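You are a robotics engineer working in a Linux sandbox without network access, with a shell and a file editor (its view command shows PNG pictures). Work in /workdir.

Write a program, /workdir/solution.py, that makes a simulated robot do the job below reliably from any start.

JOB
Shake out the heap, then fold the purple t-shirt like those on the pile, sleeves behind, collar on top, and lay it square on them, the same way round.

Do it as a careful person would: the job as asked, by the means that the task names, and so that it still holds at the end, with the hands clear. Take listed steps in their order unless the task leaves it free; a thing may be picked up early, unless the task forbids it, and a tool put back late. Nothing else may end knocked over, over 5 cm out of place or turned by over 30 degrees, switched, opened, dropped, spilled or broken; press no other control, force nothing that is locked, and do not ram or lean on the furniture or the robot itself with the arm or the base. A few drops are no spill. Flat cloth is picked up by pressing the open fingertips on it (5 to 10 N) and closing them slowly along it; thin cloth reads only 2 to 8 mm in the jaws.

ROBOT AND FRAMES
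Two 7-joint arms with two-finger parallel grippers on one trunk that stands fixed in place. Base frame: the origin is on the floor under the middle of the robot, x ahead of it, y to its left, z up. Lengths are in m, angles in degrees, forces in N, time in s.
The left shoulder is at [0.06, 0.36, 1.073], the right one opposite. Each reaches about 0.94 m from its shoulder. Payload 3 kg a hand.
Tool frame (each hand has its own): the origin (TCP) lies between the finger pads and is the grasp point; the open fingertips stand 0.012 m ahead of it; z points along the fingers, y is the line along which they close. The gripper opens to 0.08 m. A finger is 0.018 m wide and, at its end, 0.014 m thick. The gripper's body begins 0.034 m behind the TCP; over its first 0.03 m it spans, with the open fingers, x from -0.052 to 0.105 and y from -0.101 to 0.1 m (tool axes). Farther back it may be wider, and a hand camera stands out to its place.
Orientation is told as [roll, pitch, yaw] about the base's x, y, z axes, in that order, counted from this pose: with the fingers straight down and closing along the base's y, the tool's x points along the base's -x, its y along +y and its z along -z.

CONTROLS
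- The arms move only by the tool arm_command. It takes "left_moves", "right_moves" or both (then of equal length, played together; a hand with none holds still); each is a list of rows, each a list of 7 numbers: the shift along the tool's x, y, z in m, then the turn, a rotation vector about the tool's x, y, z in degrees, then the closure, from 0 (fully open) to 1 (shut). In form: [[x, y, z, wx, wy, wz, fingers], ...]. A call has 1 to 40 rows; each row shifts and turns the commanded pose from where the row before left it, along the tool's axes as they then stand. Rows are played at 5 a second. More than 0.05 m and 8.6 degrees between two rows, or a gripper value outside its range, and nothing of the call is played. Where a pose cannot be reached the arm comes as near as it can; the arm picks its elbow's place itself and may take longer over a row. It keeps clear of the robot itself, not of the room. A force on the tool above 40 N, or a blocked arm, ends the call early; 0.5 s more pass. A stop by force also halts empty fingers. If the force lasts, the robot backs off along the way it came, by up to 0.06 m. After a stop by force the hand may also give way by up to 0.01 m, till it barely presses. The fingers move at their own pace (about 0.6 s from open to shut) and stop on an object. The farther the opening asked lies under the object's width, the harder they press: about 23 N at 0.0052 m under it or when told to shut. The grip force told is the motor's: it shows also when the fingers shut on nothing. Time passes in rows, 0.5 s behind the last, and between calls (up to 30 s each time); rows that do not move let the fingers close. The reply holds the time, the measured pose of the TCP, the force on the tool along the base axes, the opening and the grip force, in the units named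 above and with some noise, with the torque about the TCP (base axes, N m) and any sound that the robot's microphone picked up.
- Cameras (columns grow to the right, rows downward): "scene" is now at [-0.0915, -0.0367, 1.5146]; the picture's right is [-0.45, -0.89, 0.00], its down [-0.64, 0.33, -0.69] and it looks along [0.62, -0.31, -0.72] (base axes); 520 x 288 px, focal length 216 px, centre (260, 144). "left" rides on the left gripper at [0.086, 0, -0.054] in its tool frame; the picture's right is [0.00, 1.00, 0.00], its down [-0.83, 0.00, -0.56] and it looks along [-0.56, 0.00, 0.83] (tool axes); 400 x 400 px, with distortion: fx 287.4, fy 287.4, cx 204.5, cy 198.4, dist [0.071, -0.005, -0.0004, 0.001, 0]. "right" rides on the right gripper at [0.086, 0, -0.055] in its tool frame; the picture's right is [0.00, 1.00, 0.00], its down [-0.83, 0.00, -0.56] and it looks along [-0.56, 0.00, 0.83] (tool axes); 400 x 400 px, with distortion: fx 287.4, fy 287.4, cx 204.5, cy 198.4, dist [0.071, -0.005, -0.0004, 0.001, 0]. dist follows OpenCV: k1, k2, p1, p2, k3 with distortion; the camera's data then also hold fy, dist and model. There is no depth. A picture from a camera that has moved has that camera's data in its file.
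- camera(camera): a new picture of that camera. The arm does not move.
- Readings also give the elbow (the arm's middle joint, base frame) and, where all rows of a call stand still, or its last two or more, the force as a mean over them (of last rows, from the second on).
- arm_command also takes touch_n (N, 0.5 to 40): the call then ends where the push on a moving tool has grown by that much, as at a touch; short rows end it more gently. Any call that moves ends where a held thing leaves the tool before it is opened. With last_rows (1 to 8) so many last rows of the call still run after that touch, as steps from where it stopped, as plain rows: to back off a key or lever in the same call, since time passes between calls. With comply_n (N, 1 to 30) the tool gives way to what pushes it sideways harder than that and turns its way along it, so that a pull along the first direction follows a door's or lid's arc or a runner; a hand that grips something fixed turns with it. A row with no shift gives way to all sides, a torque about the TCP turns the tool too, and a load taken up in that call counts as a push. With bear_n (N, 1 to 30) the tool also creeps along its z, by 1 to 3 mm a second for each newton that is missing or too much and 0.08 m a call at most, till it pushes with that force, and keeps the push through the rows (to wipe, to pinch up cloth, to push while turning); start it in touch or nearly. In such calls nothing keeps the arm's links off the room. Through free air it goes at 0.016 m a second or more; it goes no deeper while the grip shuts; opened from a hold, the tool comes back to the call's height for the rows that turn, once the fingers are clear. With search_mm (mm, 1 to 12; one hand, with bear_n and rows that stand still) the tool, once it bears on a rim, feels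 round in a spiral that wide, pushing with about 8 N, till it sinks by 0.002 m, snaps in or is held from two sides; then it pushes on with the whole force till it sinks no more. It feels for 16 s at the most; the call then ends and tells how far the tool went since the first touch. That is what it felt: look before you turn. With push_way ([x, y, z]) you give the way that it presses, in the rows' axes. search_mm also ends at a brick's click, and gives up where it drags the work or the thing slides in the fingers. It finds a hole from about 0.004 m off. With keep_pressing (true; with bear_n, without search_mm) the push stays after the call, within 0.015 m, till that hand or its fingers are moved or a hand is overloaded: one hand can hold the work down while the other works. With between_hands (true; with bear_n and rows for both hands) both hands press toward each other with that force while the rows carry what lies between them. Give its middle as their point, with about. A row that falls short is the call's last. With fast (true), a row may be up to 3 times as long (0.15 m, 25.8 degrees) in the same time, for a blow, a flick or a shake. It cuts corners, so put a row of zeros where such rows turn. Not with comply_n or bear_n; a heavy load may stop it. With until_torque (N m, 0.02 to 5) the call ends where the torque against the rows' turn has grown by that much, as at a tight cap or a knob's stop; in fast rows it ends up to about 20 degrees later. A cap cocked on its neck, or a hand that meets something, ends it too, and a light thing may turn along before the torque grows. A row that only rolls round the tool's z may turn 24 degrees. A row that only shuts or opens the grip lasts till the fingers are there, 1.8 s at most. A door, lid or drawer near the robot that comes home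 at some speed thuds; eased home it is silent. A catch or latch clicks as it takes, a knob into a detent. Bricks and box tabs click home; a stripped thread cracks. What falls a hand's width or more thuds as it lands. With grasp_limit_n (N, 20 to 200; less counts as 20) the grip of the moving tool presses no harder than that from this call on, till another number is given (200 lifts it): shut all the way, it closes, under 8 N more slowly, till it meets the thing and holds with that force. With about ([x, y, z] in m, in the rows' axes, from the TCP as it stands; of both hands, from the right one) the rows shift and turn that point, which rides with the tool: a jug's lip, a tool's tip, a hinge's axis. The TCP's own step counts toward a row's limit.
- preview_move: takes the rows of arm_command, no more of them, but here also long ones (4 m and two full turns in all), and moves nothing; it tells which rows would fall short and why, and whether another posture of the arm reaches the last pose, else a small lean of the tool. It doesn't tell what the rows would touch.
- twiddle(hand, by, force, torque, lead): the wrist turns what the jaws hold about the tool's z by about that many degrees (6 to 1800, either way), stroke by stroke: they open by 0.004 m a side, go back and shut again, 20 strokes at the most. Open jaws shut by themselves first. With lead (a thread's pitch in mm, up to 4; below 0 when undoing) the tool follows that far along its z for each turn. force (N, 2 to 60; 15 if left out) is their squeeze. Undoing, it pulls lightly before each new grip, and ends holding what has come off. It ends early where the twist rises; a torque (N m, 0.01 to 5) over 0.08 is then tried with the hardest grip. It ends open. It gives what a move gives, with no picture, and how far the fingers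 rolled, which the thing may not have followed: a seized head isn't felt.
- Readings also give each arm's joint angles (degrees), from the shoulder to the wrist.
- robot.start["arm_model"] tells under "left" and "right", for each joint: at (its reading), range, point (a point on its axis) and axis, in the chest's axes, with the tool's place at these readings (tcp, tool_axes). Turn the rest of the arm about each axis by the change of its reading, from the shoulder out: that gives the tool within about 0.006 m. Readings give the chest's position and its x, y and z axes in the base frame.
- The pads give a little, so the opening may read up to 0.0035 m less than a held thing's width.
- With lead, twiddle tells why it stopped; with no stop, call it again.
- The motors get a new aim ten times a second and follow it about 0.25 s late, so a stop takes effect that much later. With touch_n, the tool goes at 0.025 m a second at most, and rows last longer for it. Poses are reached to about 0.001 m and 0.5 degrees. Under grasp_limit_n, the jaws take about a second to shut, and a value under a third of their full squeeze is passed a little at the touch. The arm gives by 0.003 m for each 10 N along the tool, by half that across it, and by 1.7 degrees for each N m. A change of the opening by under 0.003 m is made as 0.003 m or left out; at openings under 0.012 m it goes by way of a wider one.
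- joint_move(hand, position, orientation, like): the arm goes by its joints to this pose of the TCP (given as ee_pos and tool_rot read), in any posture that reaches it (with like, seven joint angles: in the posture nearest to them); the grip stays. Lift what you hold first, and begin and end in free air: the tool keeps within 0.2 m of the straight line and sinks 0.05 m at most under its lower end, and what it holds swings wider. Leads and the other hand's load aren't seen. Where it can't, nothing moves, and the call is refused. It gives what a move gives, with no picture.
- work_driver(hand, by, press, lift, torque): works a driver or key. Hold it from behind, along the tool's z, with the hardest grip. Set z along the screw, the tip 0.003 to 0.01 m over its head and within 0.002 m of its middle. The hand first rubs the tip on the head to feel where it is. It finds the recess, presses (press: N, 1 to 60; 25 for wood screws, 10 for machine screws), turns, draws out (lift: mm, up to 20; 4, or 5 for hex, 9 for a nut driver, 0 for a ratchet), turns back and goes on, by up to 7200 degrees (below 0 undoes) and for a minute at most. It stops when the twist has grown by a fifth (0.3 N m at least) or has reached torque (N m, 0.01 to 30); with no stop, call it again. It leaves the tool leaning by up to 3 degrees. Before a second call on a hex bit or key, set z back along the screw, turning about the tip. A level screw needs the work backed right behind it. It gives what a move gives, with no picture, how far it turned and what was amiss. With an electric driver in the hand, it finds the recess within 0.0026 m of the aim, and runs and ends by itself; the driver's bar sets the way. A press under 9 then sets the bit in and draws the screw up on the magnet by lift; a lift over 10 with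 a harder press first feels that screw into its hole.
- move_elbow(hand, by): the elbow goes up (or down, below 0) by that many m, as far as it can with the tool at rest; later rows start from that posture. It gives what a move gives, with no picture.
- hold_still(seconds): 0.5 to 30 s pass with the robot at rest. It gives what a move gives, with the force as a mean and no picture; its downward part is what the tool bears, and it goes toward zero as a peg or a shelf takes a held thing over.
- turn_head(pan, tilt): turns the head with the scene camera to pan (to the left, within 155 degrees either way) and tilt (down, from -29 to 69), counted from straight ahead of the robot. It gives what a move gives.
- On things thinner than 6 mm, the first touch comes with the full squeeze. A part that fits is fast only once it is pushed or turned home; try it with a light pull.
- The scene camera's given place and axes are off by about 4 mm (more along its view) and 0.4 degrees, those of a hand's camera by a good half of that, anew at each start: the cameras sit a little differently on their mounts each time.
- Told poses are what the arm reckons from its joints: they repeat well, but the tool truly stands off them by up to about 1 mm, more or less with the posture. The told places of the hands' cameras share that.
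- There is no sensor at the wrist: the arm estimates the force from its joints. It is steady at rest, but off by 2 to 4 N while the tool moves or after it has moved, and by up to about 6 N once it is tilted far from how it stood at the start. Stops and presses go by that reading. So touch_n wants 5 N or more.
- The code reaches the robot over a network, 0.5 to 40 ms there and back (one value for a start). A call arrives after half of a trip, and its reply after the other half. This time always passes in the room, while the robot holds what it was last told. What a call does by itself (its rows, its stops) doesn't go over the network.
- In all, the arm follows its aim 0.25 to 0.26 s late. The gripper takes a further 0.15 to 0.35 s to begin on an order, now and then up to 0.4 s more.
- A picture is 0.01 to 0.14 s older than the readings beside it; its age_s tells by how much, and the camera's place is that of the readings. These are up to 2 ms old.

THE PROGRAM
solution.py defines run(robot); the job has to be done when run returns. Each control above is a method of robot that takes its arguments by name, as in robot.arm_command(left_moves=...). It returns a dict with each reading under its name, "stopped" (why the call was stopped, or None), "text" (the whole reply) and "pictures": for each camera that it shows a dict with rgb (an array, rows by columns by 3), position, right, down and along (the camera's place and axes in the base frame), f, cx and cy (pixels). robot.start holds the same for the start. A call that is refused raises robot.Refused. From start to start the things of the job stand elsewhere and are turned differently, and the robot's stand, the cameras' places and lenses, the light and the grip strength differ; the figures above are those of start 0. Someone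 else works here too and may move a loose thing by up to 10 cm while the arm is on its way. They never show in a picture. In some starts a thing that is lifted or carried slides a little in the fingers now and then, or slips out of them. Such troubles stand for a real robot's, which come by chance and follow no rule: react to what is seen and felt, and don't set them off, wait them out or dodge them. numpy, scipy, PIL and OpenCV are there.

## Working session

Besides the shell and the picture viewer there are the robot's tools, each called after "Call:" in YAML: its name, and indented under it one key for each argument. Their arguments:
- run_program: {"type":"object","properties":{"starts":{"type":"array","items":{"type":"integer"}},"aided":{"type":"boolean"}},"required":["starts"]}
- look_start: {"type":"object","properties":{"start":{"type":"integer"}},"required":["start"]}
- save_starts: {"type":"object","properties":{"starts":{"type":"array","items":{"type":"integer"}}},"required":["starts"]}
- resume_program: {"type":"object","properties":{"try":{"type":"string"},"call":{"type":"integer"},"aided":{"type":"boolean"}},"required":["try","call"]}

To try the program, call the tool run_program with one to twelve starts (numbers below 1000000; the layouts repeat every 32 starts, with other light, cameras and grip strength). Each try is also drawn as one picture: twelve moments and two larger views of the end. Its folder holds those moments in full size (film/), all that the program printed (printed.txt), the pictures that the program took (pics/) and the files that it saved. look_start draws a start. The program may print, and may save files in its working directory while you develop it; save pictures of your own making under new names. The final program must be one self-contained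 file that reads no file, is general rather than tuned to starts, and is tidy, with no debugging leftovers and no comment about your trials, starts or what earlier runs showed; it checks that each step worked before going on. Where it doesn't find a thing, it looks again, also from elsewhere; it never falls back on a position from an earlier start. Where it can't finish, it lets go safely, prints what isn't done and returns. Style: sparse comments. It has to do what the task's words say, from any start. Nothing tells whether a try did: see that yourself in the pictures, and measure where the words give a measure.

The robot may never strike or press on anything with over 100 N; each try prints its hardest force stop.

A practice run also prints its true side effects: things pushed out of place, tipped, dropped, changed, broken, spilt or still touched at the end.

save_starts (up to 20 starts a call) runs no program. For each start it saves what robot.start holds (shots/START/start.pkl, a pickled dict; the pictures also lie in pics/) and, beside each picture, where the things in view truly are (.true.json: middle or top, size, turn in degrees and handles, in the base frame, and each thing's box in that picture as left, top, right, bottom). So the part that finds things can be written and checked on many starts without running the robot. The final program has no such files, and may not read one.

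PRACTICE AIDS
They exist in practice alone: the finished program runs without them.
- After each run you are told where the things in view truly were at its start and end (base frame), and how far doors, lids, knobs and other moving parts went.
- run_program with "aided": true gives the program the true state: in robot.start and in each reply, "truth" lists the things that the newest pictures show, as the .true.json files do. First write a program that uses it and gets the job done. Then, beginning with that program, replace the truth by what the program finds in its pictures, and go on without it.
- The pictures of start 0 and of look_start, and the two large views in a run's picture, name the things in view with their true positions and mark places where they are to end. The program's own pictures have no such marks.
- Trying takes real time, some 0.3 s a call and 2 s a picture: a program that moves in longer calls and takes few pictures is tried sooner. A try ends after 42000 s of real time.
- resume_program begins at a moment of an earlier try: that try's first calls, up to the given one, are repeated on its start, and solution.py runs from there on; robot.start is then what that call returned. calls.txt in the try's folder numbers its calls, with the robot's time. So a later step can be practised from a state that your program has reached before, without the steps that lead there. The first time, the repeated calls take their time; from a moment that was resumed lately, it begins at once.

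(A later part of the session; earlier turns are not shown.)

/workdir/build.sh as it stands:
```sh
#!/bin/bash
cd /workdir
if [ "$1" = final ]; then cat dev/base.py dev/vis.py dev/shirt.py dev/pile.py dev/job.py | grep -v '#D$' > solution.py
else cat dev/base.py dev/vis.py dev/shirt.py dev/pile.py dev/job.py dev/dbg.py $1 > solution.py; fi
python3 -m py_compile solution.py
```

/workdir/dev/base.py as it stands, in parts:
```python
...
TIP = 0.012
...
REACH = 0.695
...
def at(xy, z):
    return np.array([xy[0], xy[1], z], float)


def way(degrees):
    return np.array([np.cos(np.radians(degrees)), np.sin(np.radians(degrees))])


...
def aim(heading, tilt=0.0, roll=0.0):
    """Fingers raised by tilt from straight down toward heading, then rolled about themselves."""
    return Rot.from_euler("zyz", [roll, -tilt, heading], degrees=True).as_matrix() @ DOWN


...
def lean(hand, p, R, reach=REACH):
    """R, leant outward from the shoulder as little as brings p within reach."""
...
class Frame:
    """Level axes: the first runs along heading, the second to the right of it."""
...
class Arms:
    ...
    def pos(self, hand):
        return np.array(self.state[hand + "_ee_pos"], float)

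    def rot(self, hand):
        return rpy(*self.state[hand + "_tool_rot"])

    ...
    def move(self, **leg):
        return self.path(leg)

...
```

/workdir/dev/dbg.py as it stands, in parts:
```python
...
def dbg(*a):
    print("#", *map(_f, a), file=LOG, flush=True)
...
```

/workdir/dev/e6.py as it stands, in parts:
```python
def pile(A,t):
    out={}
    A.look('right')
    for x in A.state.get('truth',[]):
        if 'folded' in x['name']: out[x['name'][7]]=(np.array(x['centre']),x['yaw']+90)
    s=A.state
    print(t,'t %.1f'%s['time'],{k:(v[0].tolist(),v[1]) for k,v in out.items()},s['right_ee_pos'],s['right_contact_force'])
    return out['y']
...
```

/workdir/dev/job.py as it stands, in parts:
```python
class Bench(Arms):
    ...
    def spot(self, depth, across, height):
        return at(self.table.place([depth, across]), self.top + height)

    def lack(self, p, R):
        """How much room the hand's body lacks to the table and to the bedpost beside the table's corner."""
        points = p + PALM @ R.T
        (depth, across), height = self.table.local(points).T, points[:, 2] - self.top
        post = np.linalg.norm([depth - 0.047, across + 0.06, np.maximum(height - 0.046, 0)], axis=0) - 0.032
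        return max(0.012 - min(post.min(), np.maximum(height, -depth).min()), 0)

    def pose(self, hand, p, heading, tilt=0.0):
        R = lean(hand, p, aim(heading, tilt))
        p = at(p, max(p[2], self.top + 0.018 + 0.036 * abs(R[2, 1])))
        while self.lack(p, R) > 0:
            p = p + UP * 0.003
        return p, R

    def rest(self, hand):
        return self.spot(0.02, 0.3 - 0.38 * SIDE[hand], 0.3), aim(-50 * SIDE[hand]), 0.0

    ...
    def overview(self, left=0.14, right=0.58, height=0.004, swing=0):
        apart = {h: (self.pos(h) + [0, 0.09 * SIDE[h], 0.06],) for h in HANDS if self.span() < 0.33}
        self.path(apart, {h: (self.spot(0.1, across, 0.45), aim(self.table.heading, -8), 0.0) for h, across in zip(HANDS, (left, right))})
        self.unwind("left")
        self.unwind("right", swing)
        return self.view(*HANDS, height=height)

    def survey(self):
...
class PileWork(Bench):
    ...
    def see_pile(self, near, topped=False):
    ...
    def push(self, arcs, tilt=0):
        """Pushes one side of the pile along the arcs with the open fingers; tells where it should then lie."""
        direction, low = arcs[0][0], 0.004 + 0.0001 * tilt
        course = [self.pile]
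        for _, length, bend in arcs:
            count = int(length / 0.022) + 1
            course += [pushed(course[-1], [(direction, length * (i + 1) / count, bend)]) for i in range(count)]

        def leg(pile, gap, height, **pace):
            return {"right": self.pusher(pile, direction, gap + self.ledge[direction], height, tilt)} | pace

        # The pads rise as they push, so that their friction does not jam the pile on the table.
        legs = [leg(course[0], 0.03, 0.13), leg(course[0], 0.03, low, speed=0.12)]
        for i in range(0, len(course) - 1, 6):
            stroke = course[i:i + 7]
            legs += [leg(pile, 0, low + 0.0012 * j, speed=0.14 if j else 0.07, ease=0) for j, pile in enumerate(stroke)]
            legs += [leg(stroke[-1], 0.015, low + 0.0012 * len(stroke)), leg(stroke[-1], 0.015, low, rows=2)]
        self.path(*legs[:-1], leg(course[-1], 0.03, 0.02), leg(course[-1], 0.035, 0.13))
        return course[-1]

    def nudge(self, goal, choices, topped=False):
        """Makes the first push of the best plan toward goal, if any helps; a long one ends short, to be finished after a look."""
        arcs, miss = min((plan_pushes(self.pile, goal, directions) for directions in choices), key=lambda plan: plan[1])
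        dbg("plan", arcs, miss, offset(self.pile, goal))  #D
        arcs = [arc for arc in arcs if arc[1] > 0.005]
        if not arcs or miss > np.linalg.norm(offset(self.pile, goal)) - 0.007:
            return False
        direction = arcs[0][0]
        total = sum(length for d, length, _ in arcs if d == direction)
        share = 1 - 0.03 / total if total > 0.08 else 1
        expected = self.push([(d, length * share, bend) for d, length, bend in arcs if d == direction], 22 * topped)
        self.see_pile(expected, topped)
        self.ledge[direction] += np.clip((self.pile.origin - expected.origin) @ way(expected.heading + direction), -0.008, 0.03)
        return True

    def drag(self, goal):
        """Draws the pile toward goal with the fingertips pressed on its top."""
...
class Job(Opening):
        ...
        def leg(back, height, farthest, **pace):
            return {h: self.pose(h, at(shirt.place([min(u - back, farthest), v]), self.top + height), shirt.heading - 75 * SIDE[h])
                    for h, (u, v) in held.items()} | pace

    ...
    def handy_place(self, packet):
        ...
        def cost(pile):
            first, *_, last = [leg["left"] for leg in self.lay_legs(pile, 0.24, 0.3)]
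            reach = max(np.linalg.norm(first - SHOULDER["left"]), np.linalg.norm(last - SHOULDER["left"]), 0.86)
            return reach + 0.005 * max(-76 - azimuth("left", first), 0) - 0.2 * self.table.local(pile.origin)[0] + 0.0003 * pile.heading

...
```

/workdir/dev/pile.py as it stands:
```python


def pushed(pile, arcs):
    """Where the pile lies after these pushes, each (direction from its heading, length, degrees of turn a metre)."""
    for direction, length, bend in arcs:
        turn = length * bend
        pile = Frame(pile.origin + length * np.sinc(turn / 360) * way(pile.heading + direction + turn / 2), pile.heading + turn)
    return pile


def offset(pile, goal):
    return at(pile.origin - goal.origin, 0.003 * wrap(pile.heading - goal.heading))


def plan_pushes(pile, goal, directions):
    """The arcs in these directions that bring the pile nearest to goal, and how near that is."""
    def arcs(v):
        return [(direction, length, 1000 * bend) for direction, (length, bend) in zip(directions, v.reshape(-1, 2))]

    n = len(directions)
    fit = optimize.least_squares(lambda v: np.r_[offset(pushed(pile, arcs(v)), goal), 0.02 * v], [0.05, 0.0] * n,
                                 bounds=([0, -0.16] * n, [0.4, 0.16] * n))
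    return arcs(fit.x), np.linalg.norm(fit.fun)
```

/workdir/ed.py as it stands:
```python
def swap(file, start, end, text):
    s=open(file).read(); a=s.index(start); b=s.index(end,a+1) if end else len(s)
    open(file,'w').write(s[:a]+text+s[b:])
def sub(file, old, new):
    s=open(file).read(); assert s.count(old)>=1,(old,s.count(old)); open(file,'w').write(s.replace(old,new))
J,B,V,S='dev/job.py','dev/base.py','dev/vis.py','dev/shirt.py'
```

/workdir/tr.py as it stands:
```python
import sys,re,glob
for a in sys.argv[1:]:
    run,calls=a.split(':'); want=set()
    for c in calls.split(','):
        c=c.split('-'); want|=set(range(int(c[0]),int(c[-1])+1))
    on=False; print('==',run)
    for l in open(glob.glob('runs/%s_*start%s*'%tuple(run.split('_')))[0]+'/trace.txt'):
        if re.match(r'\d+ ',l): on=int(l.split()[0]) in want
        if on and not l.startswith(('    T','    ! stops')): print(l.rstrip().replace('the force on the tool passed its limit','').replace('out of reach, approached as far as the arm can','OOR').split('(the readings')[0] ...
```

```bash
cd /workdir && python3 tr.py 016_4:21,64-79 016_0:59,65-69 | grep -v "real\|look" | cut -c1-170 | awk '/see_pile|unwind/{getline; getline; next} /push</{print; getline; next} 1'; for s in 0 4 9 7; do echo $s; grep -E "^    P" runs/016_start$s/trace.txt | sed -n 1,12p | sed 's/ *P //; s/, 0.7..\]/]/' | tr '\n' ' '; echo; done
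```

```text
== 016_4
21 36.8 soft<pinch<fold_across
    l [0.4772,0.0944,0.8418] [0,-6,-51] F [-2.1,1,-0.3] w 0.0449 0.0 e [0.19,0.28,1.36] q [31,14,1,142,5,18,-23]
    r [0.706,0.1084,0.8275] [-0,-12,35] F [1.3,0.4,-0.3] w 0.044 0.0 e [0.35,-0.23,1.15] q [16,63,30,67,-36,47,17]
    ! left hand OOR: row 11 (row 11: the arm would meet the other arm; short by 0.019 m and 0.0 degrees)
    P y [0.627, -0.558, 0.771] 20.0
    P t [0.63, -0.56, 0.751] 19.0
# pile Frame([0.6207,-0.5632],19.8) Frame([0.6182,-0.5561],20.4) [0.3357,0.2646]
# plan [[0,0.1185,-122.6],[-90,0.0441,-45.69],[-90,0,-0]] 0.0036 [-0.1188,0.0171,0.0498]
66 130.5 soft<push<nudge stopped in row 18 (right hand):  at 40 N 
    r [0.4845,-0.5854,0.7666] [0,-22,14] F [0.1,1.1,-0.1] w 0.0801 0.0 e [0.26,-0.44,1.32] q [-21,27,-2,136,90,14,-125]
    P y [0.693, -0.538, 0.771] 14.0
    P t [0.677, -0.539, 0.751] 14.0
# pile Frame([0.7036,-0.5333],9.6) Frame([0.6857,-0.5353],14.6) [0.3346,0.2656]
# plan [[0,0.0469,-111.4],[-90,0,-0],[-90,0.048,-114.1]] 0.0035 [-0.0513,0.0379,0.0324]
70 138.5 soft<push<nudge stopped in row 15 (right hand):  at 54 N 
    r [0.5109,-0.5805,0.7624] [0,-22,14] F [0.1,0.9,-0.2] w 0.0801 0.1 e [0.26,-0.46,1.31] q [-28,29,7,132,86,10,-121]
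    P y [0.724, -0.531, 0.771] 13.0
    P t [0.708, -0.532, 0.751] 13.0
# pile Frame([0.7316,-0.5256],9.4) Frame([0.7161,-0.5295],14.0) [0.3342,0.2658]
# plan [[-90,0.0465,-160],[-90,0,0],[0,0.0136,-160]] 0.0051 [-0.0209,0.0437,0.0307]
74 147.0 soft<push<nudge
    r [0.7035,-0.3935,0.8843] [0,-22,-84] F [0,0.4,-1.4] w 0.0801 0.1 e [0.28,-0.28,1.3] q [31,34,-32,108,-7,41,92]
    P y [0.732, -0.574, 0.771] 6.0
    P t [0.717, -0.571, 0.751] 6.0
# pile Frame([0.7244,-0.5752],6.6) Frame([0.7211,-0.5719],7.0) [0.333,0.2652]
# plan [[0,0.0164,-160],[-90,0.003,-29.62],[-90,0,-0]] 0.0036 [-0.0159,0.0013,0.0094]
77 152.4 soft<push<nudge stopped in row 15 (right hand):  at 42 N 
    r [0.5422,-0.5945,0.7657] [-0,-22,6] F [-0.2,0.8,2.2] w 0.0799 0.0 e [0.25,-0.51,1.29] q [-48,35,27,131,59,-3,-93]
    P y [0.756, -0.574, 0.771] 6.0
    P t [0.741, -0.57, 0.751] 6.0
# pile Frame([0.7374,-0.5703],4.3) Frame([0.7434,-0.5705],6.8) [0.3323,0.2649]
# plan [[0,0,-0],[-90,0.0052,-160],[-90,0,-0]] 0.0104 [0.0064,0.0027,0.0091]
== 016_0
59 111.7 soft<lay_packet<stack
    l [0.2954,-0.4995,1.109] [0,-46,-76] F [0.6,-1.8,1] w 0.0 18.6 e [0.22,0.1,1.17] q [44,65,65,54,-73,43,24]
    r [0.4316,-0.6896,1.089] [0,6,-36] F [-0.3,-0.6,0.9] w 0.0 16.4 e [0.09,-0.4,1.4] q [-35,-6,-6,122,-1,70,-5]
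    ! left hand OOR: row 2 (row 2: the arm would meet the other arm; short by 0.02 m and 2.0 degrees)
    P y [0.515, -0.492, 0.773] 34.0
    P t [0.516, -0.5, 0.753] 32.0
# pile Frame([0.5089,-0.4962],34.3) Frame([0.5059,-0.4958],34.5) [0.3386,0.2685]
# plan [[-90,0.1523,-91.37],[-90,0.1635,-109.4],[0,0.1009,-66.53]] 0.0058 [-0.2037,0.2955,0.1156]
66 121.4 soft<push<nudge stopped in row 18 (right hand):  at 40 N 
    r [0.4611,-0.4078,0.7672] [-1,-22,-61] F [-0.6,0.9,0.4] w 0.0802 0.1 e [0.25,-0.24,1.31] q [-131,-32,131,156,-24,-8,91]
    ! right hand OOR: row 7 (row 7: joint 1 at its end (1 is at the shoulder); short by 0.008 m and 1.0 degrees)
    P y [0.552, -0.561, 0.773] 31.0
    P t [0.542, -0.542, 0.753] 28.0
# pile Frame([0.6059,-0.7602],5.7) Frame([0.5555,-0.5841],30.0) [0.3389,0.2262]
# plan [[-90,0.1349,-135.1],[-90,0.0832,-83.38],[0,0.0943,-94.38]] 0.0052 [-0.1542,0.2071,0.1023]
0
y [0.719, -0.818] -1.0 t [0.724, -0.817] -3.0 y [0.719, -0.818] -1.0 t [0.724, -0.817] -3.0 y [0.581, -0.729] -1.0 t [0.587, -0.728] -3.0 y [0.526, -0.528] 31.0 t [0.527, -0.537] 29.0 y [0.504, -0.505] 34.0 t [0.505, -0.512] 32.0 y [0.515, -0.492] 34.0 t [0.516, -0.5] 32.0 
4
y [0.766, -0.745] 7.0 t [0.771, -0.739] 5.0 y [0.766, -0.745] 7.0 t [0.771, -0.739] 5.0 y [0.648, -0.636] 7.0 t [0.653, -0.629] 5.0 y [0.579, -0.455] 33.0 t [0.581, -0.463] 32.0 y [0.563, -0.438] 36.0 t [0.565, -0.445] 35.0 y [0.563, -0.438] 36.0 y [0.563, -0.438] 36.0 
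9
y [0.678, -0.788] 2.0 t [0.682, -0.784] -1.0 y [0.678, -0.788] 2.0 t [0.682, -0.784] -1.0 y [0.611, -0.692] 2.0 t [0.615, -0.688] -1.0 y [0.536, -0.494] 34.0 t [0.535, -0.503] 31.0 y [0.511, -0.472] 38.0 t [0.51, -0.48] 35.0 y [0.524, -0.456] 37.0 t [0.524, -0.464] 34.0 
7
y [0.797, -0.738] 8.0 t [0.801, -0.732] 6.0 y [0.797, -0.738] 8.0 t [0.801, -0.732] 6.0 y [0.634, -0.64] 8.0 t [0.638, -0.634] 6.0 y [0.566, -0.466] 33.0 t [0.567, -0.476] 31.0 y [0.544, -0.441] 36.0 t [0.544, -0.45] 35.0 y [0.552, -0.432] 37.0 t [0.552, -0.441] 35.0 
```

```bash
cd /workdir && cat > p1.py <<'E'
from ed import *
sub(J,"0.005 * max(-76","0.01 * max(-72")
sub(J,"legs = [leg(course[0], 0.03, 0.13), leg(course[0], 0.03, low, speed=0.12)]","legs = [leg(course[0], 0.035, 0.11), leg(course[0], 0.035, 0.048, speed=0.15), leg(course[0], 0.035, low, speed=0.045, ease=0)]")
sub(J,"22 * topped","TT * topped")
E
python3 p1.py; cat > dev/x3.py <<'E'


def run(robot):
    global TT
    import re
    job = Job(robot)
    job.survey()
    H = job.table.heading + 5
    for swing in (35, 65):
        job.overview(swing=swing)
        pl = job.spot(0.03, job.hem_line + 0.015, 0.07); pr = pl + at(0.235 * way(H), 0)
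        job.move(left=(pl + [0, 0.09, 0.1], aim(-45)), right=job.pose("right", pr + [0, -0.09, 0.1], 40, 12))
        for lh, lt in ((-58, 0), (-58, 12), (-70, 12), (-70, 18)):
            out = []
            for rh, rt in ((0, 12), (28, 12), (50, 18), (75, 18)):
                G = {"left": (pl, aim(H + lh, lt)), "right": (pr, lean("right", pr, aim(H + rh, rt), REACH + 0.012))}
                rows = {h + "_moves": [[*map(float, job.rot(h).T @ (p + [-0.03 * (h == "left"), 0, 0] - job.pos(h))), *map(float, Rot.from_matrix(job.rot(h).T @ R).as_rotvec(degrees=True)), 0.45]]
                        + [[*map(float, R.T @ [0.01 * (h == "left"), 0, 0]), 0, 0, 0, 0.45]] * 10 for h, (p, R) in G.items()}
                t = robot.preview_move(**rows)["text"]; m = re.search(r"rows? (\d+)", t)
                out.append((int(m[1]) - 4 if m else 9, "meet" in t))
            dbg("preview", swing, lh, lt, job.lack(at(pl, job.top + TIP), G["left"][1]), out)
    job.move(left=job.rest("left"))
    for TT in (0, 0, 7, 7):
        dbg("case", TT)
        try:
            job.see_pile(job.drag(np.array([0.57, -0.68])))
            job.push([(0, 0.16, 0)], TT)
        except (Trouble, robot.Refused) as e:
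            print(TT, e)
            job.move(right=(job.pos("right") + [-0.02, 0, 0.1],))
        job.see_pile(Frame([0.68, -0.68], job.pile.heading))
E
./build.sh dev/x3.py
```

```text
(no output)
```

Call:
run_program:
  starts: [4,9]
  aided: true

```text
start 4: the program ran to its end; ended at 74 s after 79 calls; force stops 3, the hardest at 40 N; side effects: tee pile was pushed out of place; picture: runs/017_start4/film.png
truly, at the start (base frame, m): purple t-shirt middle [0.689, -0.244, 0.783], its own corners (two of the hem, then the upper outer ends) [[0.548, -0.233, 0.744], [0.686, -0.227, 0.743], [0.623, -0.339, 0.745], [0.604, -0.184, 0.743]], the middle of its top edge [0.827, -0.222, 0.751], 13% lying open
truly, at the end (base frame, m): purple t-shirt middle [0.691, -0.262, 0.779], its own corners (two of the hem, then the upper outer ends) [[0.548, -0.233, 0.744], [0.687, -0.228, 0.744], [0.623, -0.34, 0.744], [0.604, -0.184, 0.743]], the middle of its top edge [0.827, -0.222, 0.751], 14% lying open; folded yellow t-shirt middle [0.73, -0.662, 0.771], turned -81.0 degrees; folded teal t-shirt middle [0.734, -0.662, 0.751], turned -83.0 degrees; paperback book middle [0.613, 0.465, 0.734], turned -82.0 degrees; paperback book middle [0.615, 0.462, 0.723], turned -86.0 degrees
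0 stopped in row 22 (right hand): the force on the tool passed its limit at 40 N (the readings are from after the stop); the commanded pose is now the measured one
0 stopped in row 4 (right hand): the force on the tool passed its limit at 40 N (the readings are from after the stop); the commanded pose is now the measured one
7 stopped in row 5 (right hand): the force on the tool passed its limit at 40 N (the readings are from after the stop); the commanded pose is now the measured one

start 9: the program ran to its end; ended at 75 s after 79 calls; force stops 2, the hardest at 40 N; side effects: none; picture: runs/017_start9/film.png
truly, at the start (base frame, m): purple t-shirt middle [0.664, -0.279, 0.779], its own corners (two of the hem, then the upper outer ends) [[0.604, -0.15, 0.74], [0.677, -0.267, 0.74], [0.549, -0.268, 0.741], [0.674, -0.175, 0.739]], the middle of its top edge [0.752, -0.388, 0.747], 13% lying open; folded yellow t-shirt middle [0.684, -0.68, 0.768], turned -104.0 degrees; folded teal t-shirt middle [0.686, -0.688, 0.747], turned -107.0 degrees
truly, at the end (base frame, m): purple t-shirt middle [0.662, -0.29, 0.778], its own corners (two of the hem, then the upper outer ends) [[0.604, -0.15, 0.74], [0.677, -0.268, 0.74], [0.549, -0.269, 0.742], [0.674, -0.175, 0.739]], the middle of its top edge [0.751, -0.388, 0.747], 13% lying open; folded yellow t-shirt middle [0.719, -0.711, 0.768], turned -96.0 degrees; folded teal t-shirt middle [0.724, -0.723, 0.747], turned -98.0 degrees; paperback book middle [0.654, 0.433, 0.73], turned -87.0 degrees; paperback book middle [0.656, 0.429, 0.719], turned -91.0 degrees
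0 stopped in row 3 (right hand): the force on the tool passed its limit at 40 N (the readings are from after the stop); the commanded pose is now the measured one
0 stopped in row 5 (right hand): the force on the tool passed its limit at 40 N (the readings are from after the stop); the commanded pose is now the measured one
```

```bash
cd /workdir && for s in 4 9; do grep -E "preview" runs/017_start$s/trace.txt | sed 's/True/m/g; s/False/-/g';  grep -E "^    P|case" runs/017_start$s/trace.txt | sed 's/ *P //; s/, 0.7..\]/]/' | tr '\n' ' '; echo; done
```

```text
# preview 35 -58 0 0 [[9,-],[-1,m],[0,m],[2,m]]
# preview 35 -58 12 0.0021 [[1,m],[2,m],[4,m],[7,m]]
# preview 35 -70 12 0.0033 [[0,m],[2,m],[3,m],[6,m]]
# preview 35 -70 18 0.0036 [[1,m],[3,m],[6,m],[9,-]]
# preview 65 -58 0 0 [[-2,m],[0,m],[1,m],[3,m]]
# preview 65 -58 12 0.0021 [[1,m],[3,m],[5,m],[7,m]]
# preview 65 -70 12 0.0033 [[0,m],[2,m],[4,m],[7,m]]
# preview 65 -70 18 0.0036 [[2,m],[4,m],[7,m],[9,-]]
# case 0 y [0.578, -0.685] 4.0 t [0.585, -0.691] 1.0 y [0.68, -0.677] 6.0 t [0.686, -0.681] 3.0 # case 0 y [0.68, -0.677] 6.0 t [0.686, -0.681] 3.0 # case 7 y [0.68, -0.677] 6.0 t [0.686, -0.681] 3.0 # case 7 y [0.571, -0.686] 6.0 t [0.577, -0.69] 4.0 y [0.73, -0.662] 9.0 t [0.734, -0.662] 7.0 
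# preview 35 -58 0 0 [[9,-],[-1,m],[0,m],[3,m]]
# preview 35 -58 12 0.0026 [[1,m],[3,m],[4,m],[9,-]]
# preview 35 -70 12 0.0034 [[0,m],[2,m],[4,m],[7,m]]
# preview 35 -70 18 0.004 [[1,m],[4,m],[9,-],[9,-]]
# preview 65 -58 0 0 [[-1,m],[0,m],[1,m],[4,m]]
# preview 65 -58 12 0.0026 [[2,m],[4,m],[6,m],[9,-]]
# preview 65 -70 12 0.0034 [[1,m],[3,m],[6,m],[9,-]]
# preview 65 -70 18 0.004 [[3,m],[6,m],[9,-],[9,-]]
# case 0 y [0.684, -0.68] -14.0 t [0.686, -0.688] -17.0 # case 0 y [0.684, -0.68] -14.0 t [0.686, -0.688] -17.0 # case 7 y [0.579, -0.682] -14.0 t [0.582, -0.689] -16.0 y [0.729, -0.715] -10.0 t [0.732, -0.727] -13.0 # case 7 y [0.565, -0.679] -10.0 t [0.567, -0.691] -13.0 y [0.719, -0.711] -6.0 t [0.724, -0.723] -8.0 
```

```bash
cd /workdir && ls && wc -l dev/*.py && cat dev/base.py
```

```text
__pycache__
build.sh
cls.py
dev
ed.py
feat.py
hang.py
ik.py
mk.sh
mock
mock.py
mont.py
ortho0.py
p1.py
pics
pinches.py
runs
shots
solution.py
start0
story.py
swiv.py
t1.py
tools.py
tr.py
   251 dev/base.py
   187 dev/base_old.py
    16 dev/col.py
    43 dev/dbg.py
    19 dev/e1.py
    59 dev/e2.py
    37 dev/e3.py
    12 dev/e4.py
   151 dev/e5.py
    31 dev/e6.py
   533 dev/job.py
   417 dev/job_old.py
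    23 dev/pile.py
    83 dev/shirt.py
   103 dev/vis.py
    15 dev/x1.py
    37 dev/x2.py
    31 dev/x3.py
  2048 total
import numpy as np
import cv2
from scipy import ndimage, optimize
from scipy.spatial.transform import Rotation as Rot

HANDS = ("left", "right")
OTHER = {"left": "right", "right": "left"}
SIDE = {"left": 1.0, "right": -1.0}
SHOULDER = {h: np.array([0.06, 0.36 * SIDE[h], 1.073]) for h in HANDS}
DOWN = np.diag([-1.0, 1.0, -1.0])
UP = np.array([0.0, 0.0, 1.0])
TIP = 0.012
CELL = 0.002
REACH = 0.695
PALM = np.array([(x, y, -0.034) for x, side in ((-0.052, 0.025), (-0.03, 0.101), (0.03, 0.101), (0.07, 0.025), (0.105, 0.025))
                 for y in np.linspace(-side, side, 9)])


class Trouble(Exception):
    pass


def unit(v):
    v = np.asarray(v, float)
    return v / (np.linalg.norm(v) + 1e-12)


def at(xy, z):
    return np.array([xy[0], xy[1], z], float)


def way(degrees):
    return np.array([np.cos(np.radians(degrees)), np.sin(np.radians(degrees))])


def bearing(v):
    return float(np.degrees(np.arctan2(v[1], v[0])))


def wrap(degrees):
    return (degrees + 180.0) % 360.0 - 180.0


def rpy(roll=0, pitch=0, yaw=0):
    return Rot.from_euler("xyz", [roll, pitch, yaw], degrees=True).as_matrix() @ DOWN


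def aim(heading, tilt=0.0, roll=0.0):
    """Fingers raised by tilt from straight down toward heading, then rolled about themselves."""
    return Rot.from_euler("zyz", [roll, -tilt, heading], degrees=True).as_matrix() @ DOWN


def azimuth(hand, p):
    return bearing(np.asarray(p)[:2] - SHOULDER[hand][:2])


def stretch(hand, p, R):
    """Distance from the shoulder to the wrist for this pose of the tool."""
    v = np.asarray(p) - 0.207 * R[..., 2] - SHOULDER[hand]
    along = np.sum(v * R[..., 2], -1)
    return np.hypot(along, np.sqrt(abs(np.sum(v * v, -1) - along ** 2)) - 0.088)


def lean(hand, p, R, reach=REACH):
    """R, leant outward from the shoulder as little as brings p within reach."""
    if stretch(hand, p, R) <= reach:
        return R
    axis = at(way(azimuth(hand, p) - 90), 0)
    options = Rot.from_rotvec(np.radians(np.arange(110))[:, None] * axis).as_matrix() @ R
    lengths = stretch(hand, p, options)
    return options[np.argmax((lengths <= reach) | (np.diff(lengths, append=9) > -0.0003))]


def wrist_turn(hand, p, heading):
    """How far this heading turns the last joint from the middle of its range."""
    return wrap(heading - azimuth(hand, p) + 45 * SIDE[hand])


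def to_angles(hand, p, R):
    """The swing of the fingers from straight down (two numbers) and their heading, unwrapped for the wrist."""
    swing = unit(np.cross(-UP, R[:, 2])) * np.degrees(np.arccos(np.clip(-R[2, 2], -1, 1)))
    heading = bearing(-Rot.from_rotvec(-swing, degrees=True).apply(R[:, 0]))
    return at(swing, wrist_turn(hand, p, heading) + azimuth(hand, p) - 45 * SIDE[hand])


def from_angles(angles):
    return Rot.from_rotvec(at(angles, 0), degrees=True).as_matrix() @ aim(angles[2])


class Frame:
    """Level axes: the first runs along heading, the second to the right of it."""

    def __init__(self, origin, heading):
        self.origin, self.heading = np.asarray(origin, float)[:2], heading
        self.axes = np.array([way(heading), way(heading - 90)])

    def place(self, points):
        return self.origin + np.asarray(points, float) @ self.axes

    def local(self, points):
        return (np.asarray(points, float)[..., :2] - self.origin) @ self.axes.T


def project(pic, points):
    d = np.asarray(points, float) - pic["position"]
    z = np.maximum(d @ pic["along"], 1e-3)
    x, y = d @ pic["right"] / z, d @ pic["down"] / z
    if "dist" in pic:
        k1, k2, p1, p2, _ = pic["dist"]
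        r = np.minimum(x * x + y * y, 3.0)
        k = 1 + k1 * r + k2 * r * r
        x, y = x * k + 2 * p1 * x * y + p2 * (r + 2 * x * x), y * k + p1 * (r + 2 * y * y) + 2 * p2 * x * y
    return np.stack([pic["cx"] + pic["f"] * x, pic["cy"] + pic.get("fy", pic["f"]) * y], -1)


def rays(pic, pixels):
    uv = np.asarray(pixels, float).reshape(-1, 1, 2)
    K = np.array([[pic["f"], 0, pic["cx"]], [0, pic.get("fy", pic["f"]), pic["cy"]], [0, 0, 1]])
    n = cv2.undistortPoints(uv, K, np.asarray(pic.get("dist", np.zeros(5)), float)).reshape(-1, 2)
    d = n[:, :1] * pic["right"] + n[:, 1:] * pic["down"] + pic["along"]
    return d / np.linalg.norm(d, axis=1, keepdims=True)


def on_plane(pic, pixels, point, normal=UP):
    d = rays(pic, pixels)
    return pic["position"] + d * (np.dot(point - pic["position"], normal) / (d @ normal))[:, None]


def purple(rgb):
    r, g, b = np.moveaxis(cv2.GaussianBlur(rgb, (3, 3), 0).astype(np.float32) + 4, -1, 0)
    return (b > 1.13 * g) & (r > 0.98 * g) & (r < 1.15 * b)


def largest(mask):
    labels, n = ndimage.label(mask)
    if n == 0:
        return mask
    return labels == 1 + np.argmax(np.bincount(labels.ravel())[1:])


def pixels(mask):
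    return np.argwhere(mask)[:, ::-1].astype(float)


class Arms:
    def __init__(self, robot):
        self.robot = robot
        self.state = dict(robot.start)
        self.closure = {h: 1.0 if self.width(h) < 0.025 else 1 - self.width(h) / 0.08 for h in HANDS}

    def note(self, reply):
        self.state.update(reply)
        return reply

    def pos(self, hand):
        return np.array(self.state[hand + "_ee_pos"], float)

    def rot(self, hand):
        return rpy(*self.state[hand + "_tool_rot"])

    def width(self, hand):
        return self.state[hand + "_width"]

    def span(self):
        return np.linalg.norm(self.pos("left") - self.pos("right"))

    def force(self, hand):
        return np.array(self.state[hand + "_contact_force"], float)

    def look(self, camera):
        pic = dict(self.note(self.robot.camera(camera=camera))["pictures"][camera])
        if camera in HANDS:
            pic["fingers"] = finger_corners(self.pos(camera), self.rot(camera), self.width(camera))
        return pic

    def play(self, tracks, **options):
        """Plays a list of (position, rotation, closure) for each hand, five a second, and checks the arrival."""
        rows = {}
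        for hand, track in tracks.items():
            p, R = self.pos(hand), self.rot(hand)
            rows[hand] = []
            for q, S, closure in track:
                turn = Rot.from_matrix(R.T @ S).as_rotvec(degrees=True)
                rows[hand].append([*map(float, R.T @ (q - p)), *map(float, turn), float(np.clip(closure, 0, 1))])
                if np.linalg.norm(q - p) > 0.049 or np.linalg.norm(turn) > 8.5:
                    options["fast"] = True
                p, R = q, S
                self.closure[hand] = closure
        for i in range(0, len(next(iter(rows.values()))), 40):
            reply = self.note(self.robot.arm_command(**{h + "_moves": r[i:i + 40] for h, r in rows.items()}, **options))
            if "touch_n" in options:
                return reply
            if reply["stopped"]:
                raise Trouble(reply["stopped"])
            for hand, track in tracks.items():
                miss = self.pos(hand) - track[:i + 40][-1][0]
                if np.linalg.norm(miss) > (0.05 if "bear_n" in options else 0.025):
                    raise Trouble(f"the {hand} hand fell short")
        return reply

    def path(self, *legs, **options):
        """Each leg gives (position, rotation, closure) for its hands; what is left out stays."""
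        hands = [h for h in HANDS if any(h in leg for leg in legs)]
        now = {h: (self.pos(h), self.rot(h), self.closure[h]) for h in hands}
        tracks = {h: [] for h in hands}
        for leg in legs:
            count, ends = leg.get("rows", 1), {}
            for h in hands:
                goal = [old if new is None else new for old, new in zip(now[h], [*leg.get(h, ()), None, None, None])]
                ends[h] = [np.r_[p, to_angles(h, p, R), c] for p, R, c in (now[h], goal)]
                change = ends[h][1] - ends[h][0]
                count = max(count, 5 * np.linalg.norm(change[:3]) / leg.get("speed", 0.4),
                            5 * np.linalg.norm(change[3:6]) / leg.get("spin", 75.0))
            share = np.linspace(0, 1, int(np.ceil(count)) + 1)[1:]
            eased = share - leg.get("ease", 0.6) * np.sin(2 * np.pi * share) / (2 * np.pi)
            for h, (first, last) in ends.items():
                tracks[h] += [(v[:3], lean(h, v[:3], from_angles(v[3:6]), REACH + 0.012), v[6])
                              for v in first + eased[:, None] * (last - first)]
                now[h] = tracks[h][-1]
        return self.play(tracks, **options)

    def raise_elbows(self):
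        """Brings back an elbow that has swung out to the side."""
        for hand in HANDS:
            wrist = self.pos(hand) - 0.207 * self.rot(hand)[:, 2]
            if abs((self.state[hand + "_elbow"] - SHOULDER[hand])[:2] @ way(azimuth(hand, wrist) + 90)) > 0.09:
                try:
                    self.note(self.robot.move_elbow(hand=hand, by=0.3))
                except self.robot.Refused:
                    dbg("elbow refused", sys.exc_info()[1])  #D
                    pass

    def unwind(self, hand, swing=0):
        """Gives an empty arm its plain posture back, the upper arm twisted outward by swing."""
        angles = self.state[hand + "_joint angles"]
        if abs(angles[2] - swing) > 22:
            like = [-SIDE[hand] * azimuth(hand, self.pos(hand)) - swing, 0, swing, angles[3], 0, *angles[5:]]
            try:
                self.note(self.robot.joint_move(hand=hand, position=self.state[hand + "_ee_pos"],
                                                orientation=self.state[hand + "_tool_rot"], like=like))
            except self.robot.Refused:
                dbg("unwind refused", sys.exc_info()[1])  #D
                pass

    def move(self, **leg):
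        return self.path(leg)

    def grip(self, hands, closures, **options):
        """Steps the fingers through the closures; the tool rocks a little so that no row waits for them."""
        return self.play({h: [(self.pos(h) + 0.001 * self.rot(h)[:, 0] * ((i + 1) % 2), self.rot(h), c)
                              for i, c in enumerate(closures)] for h in hands}, **options)
```

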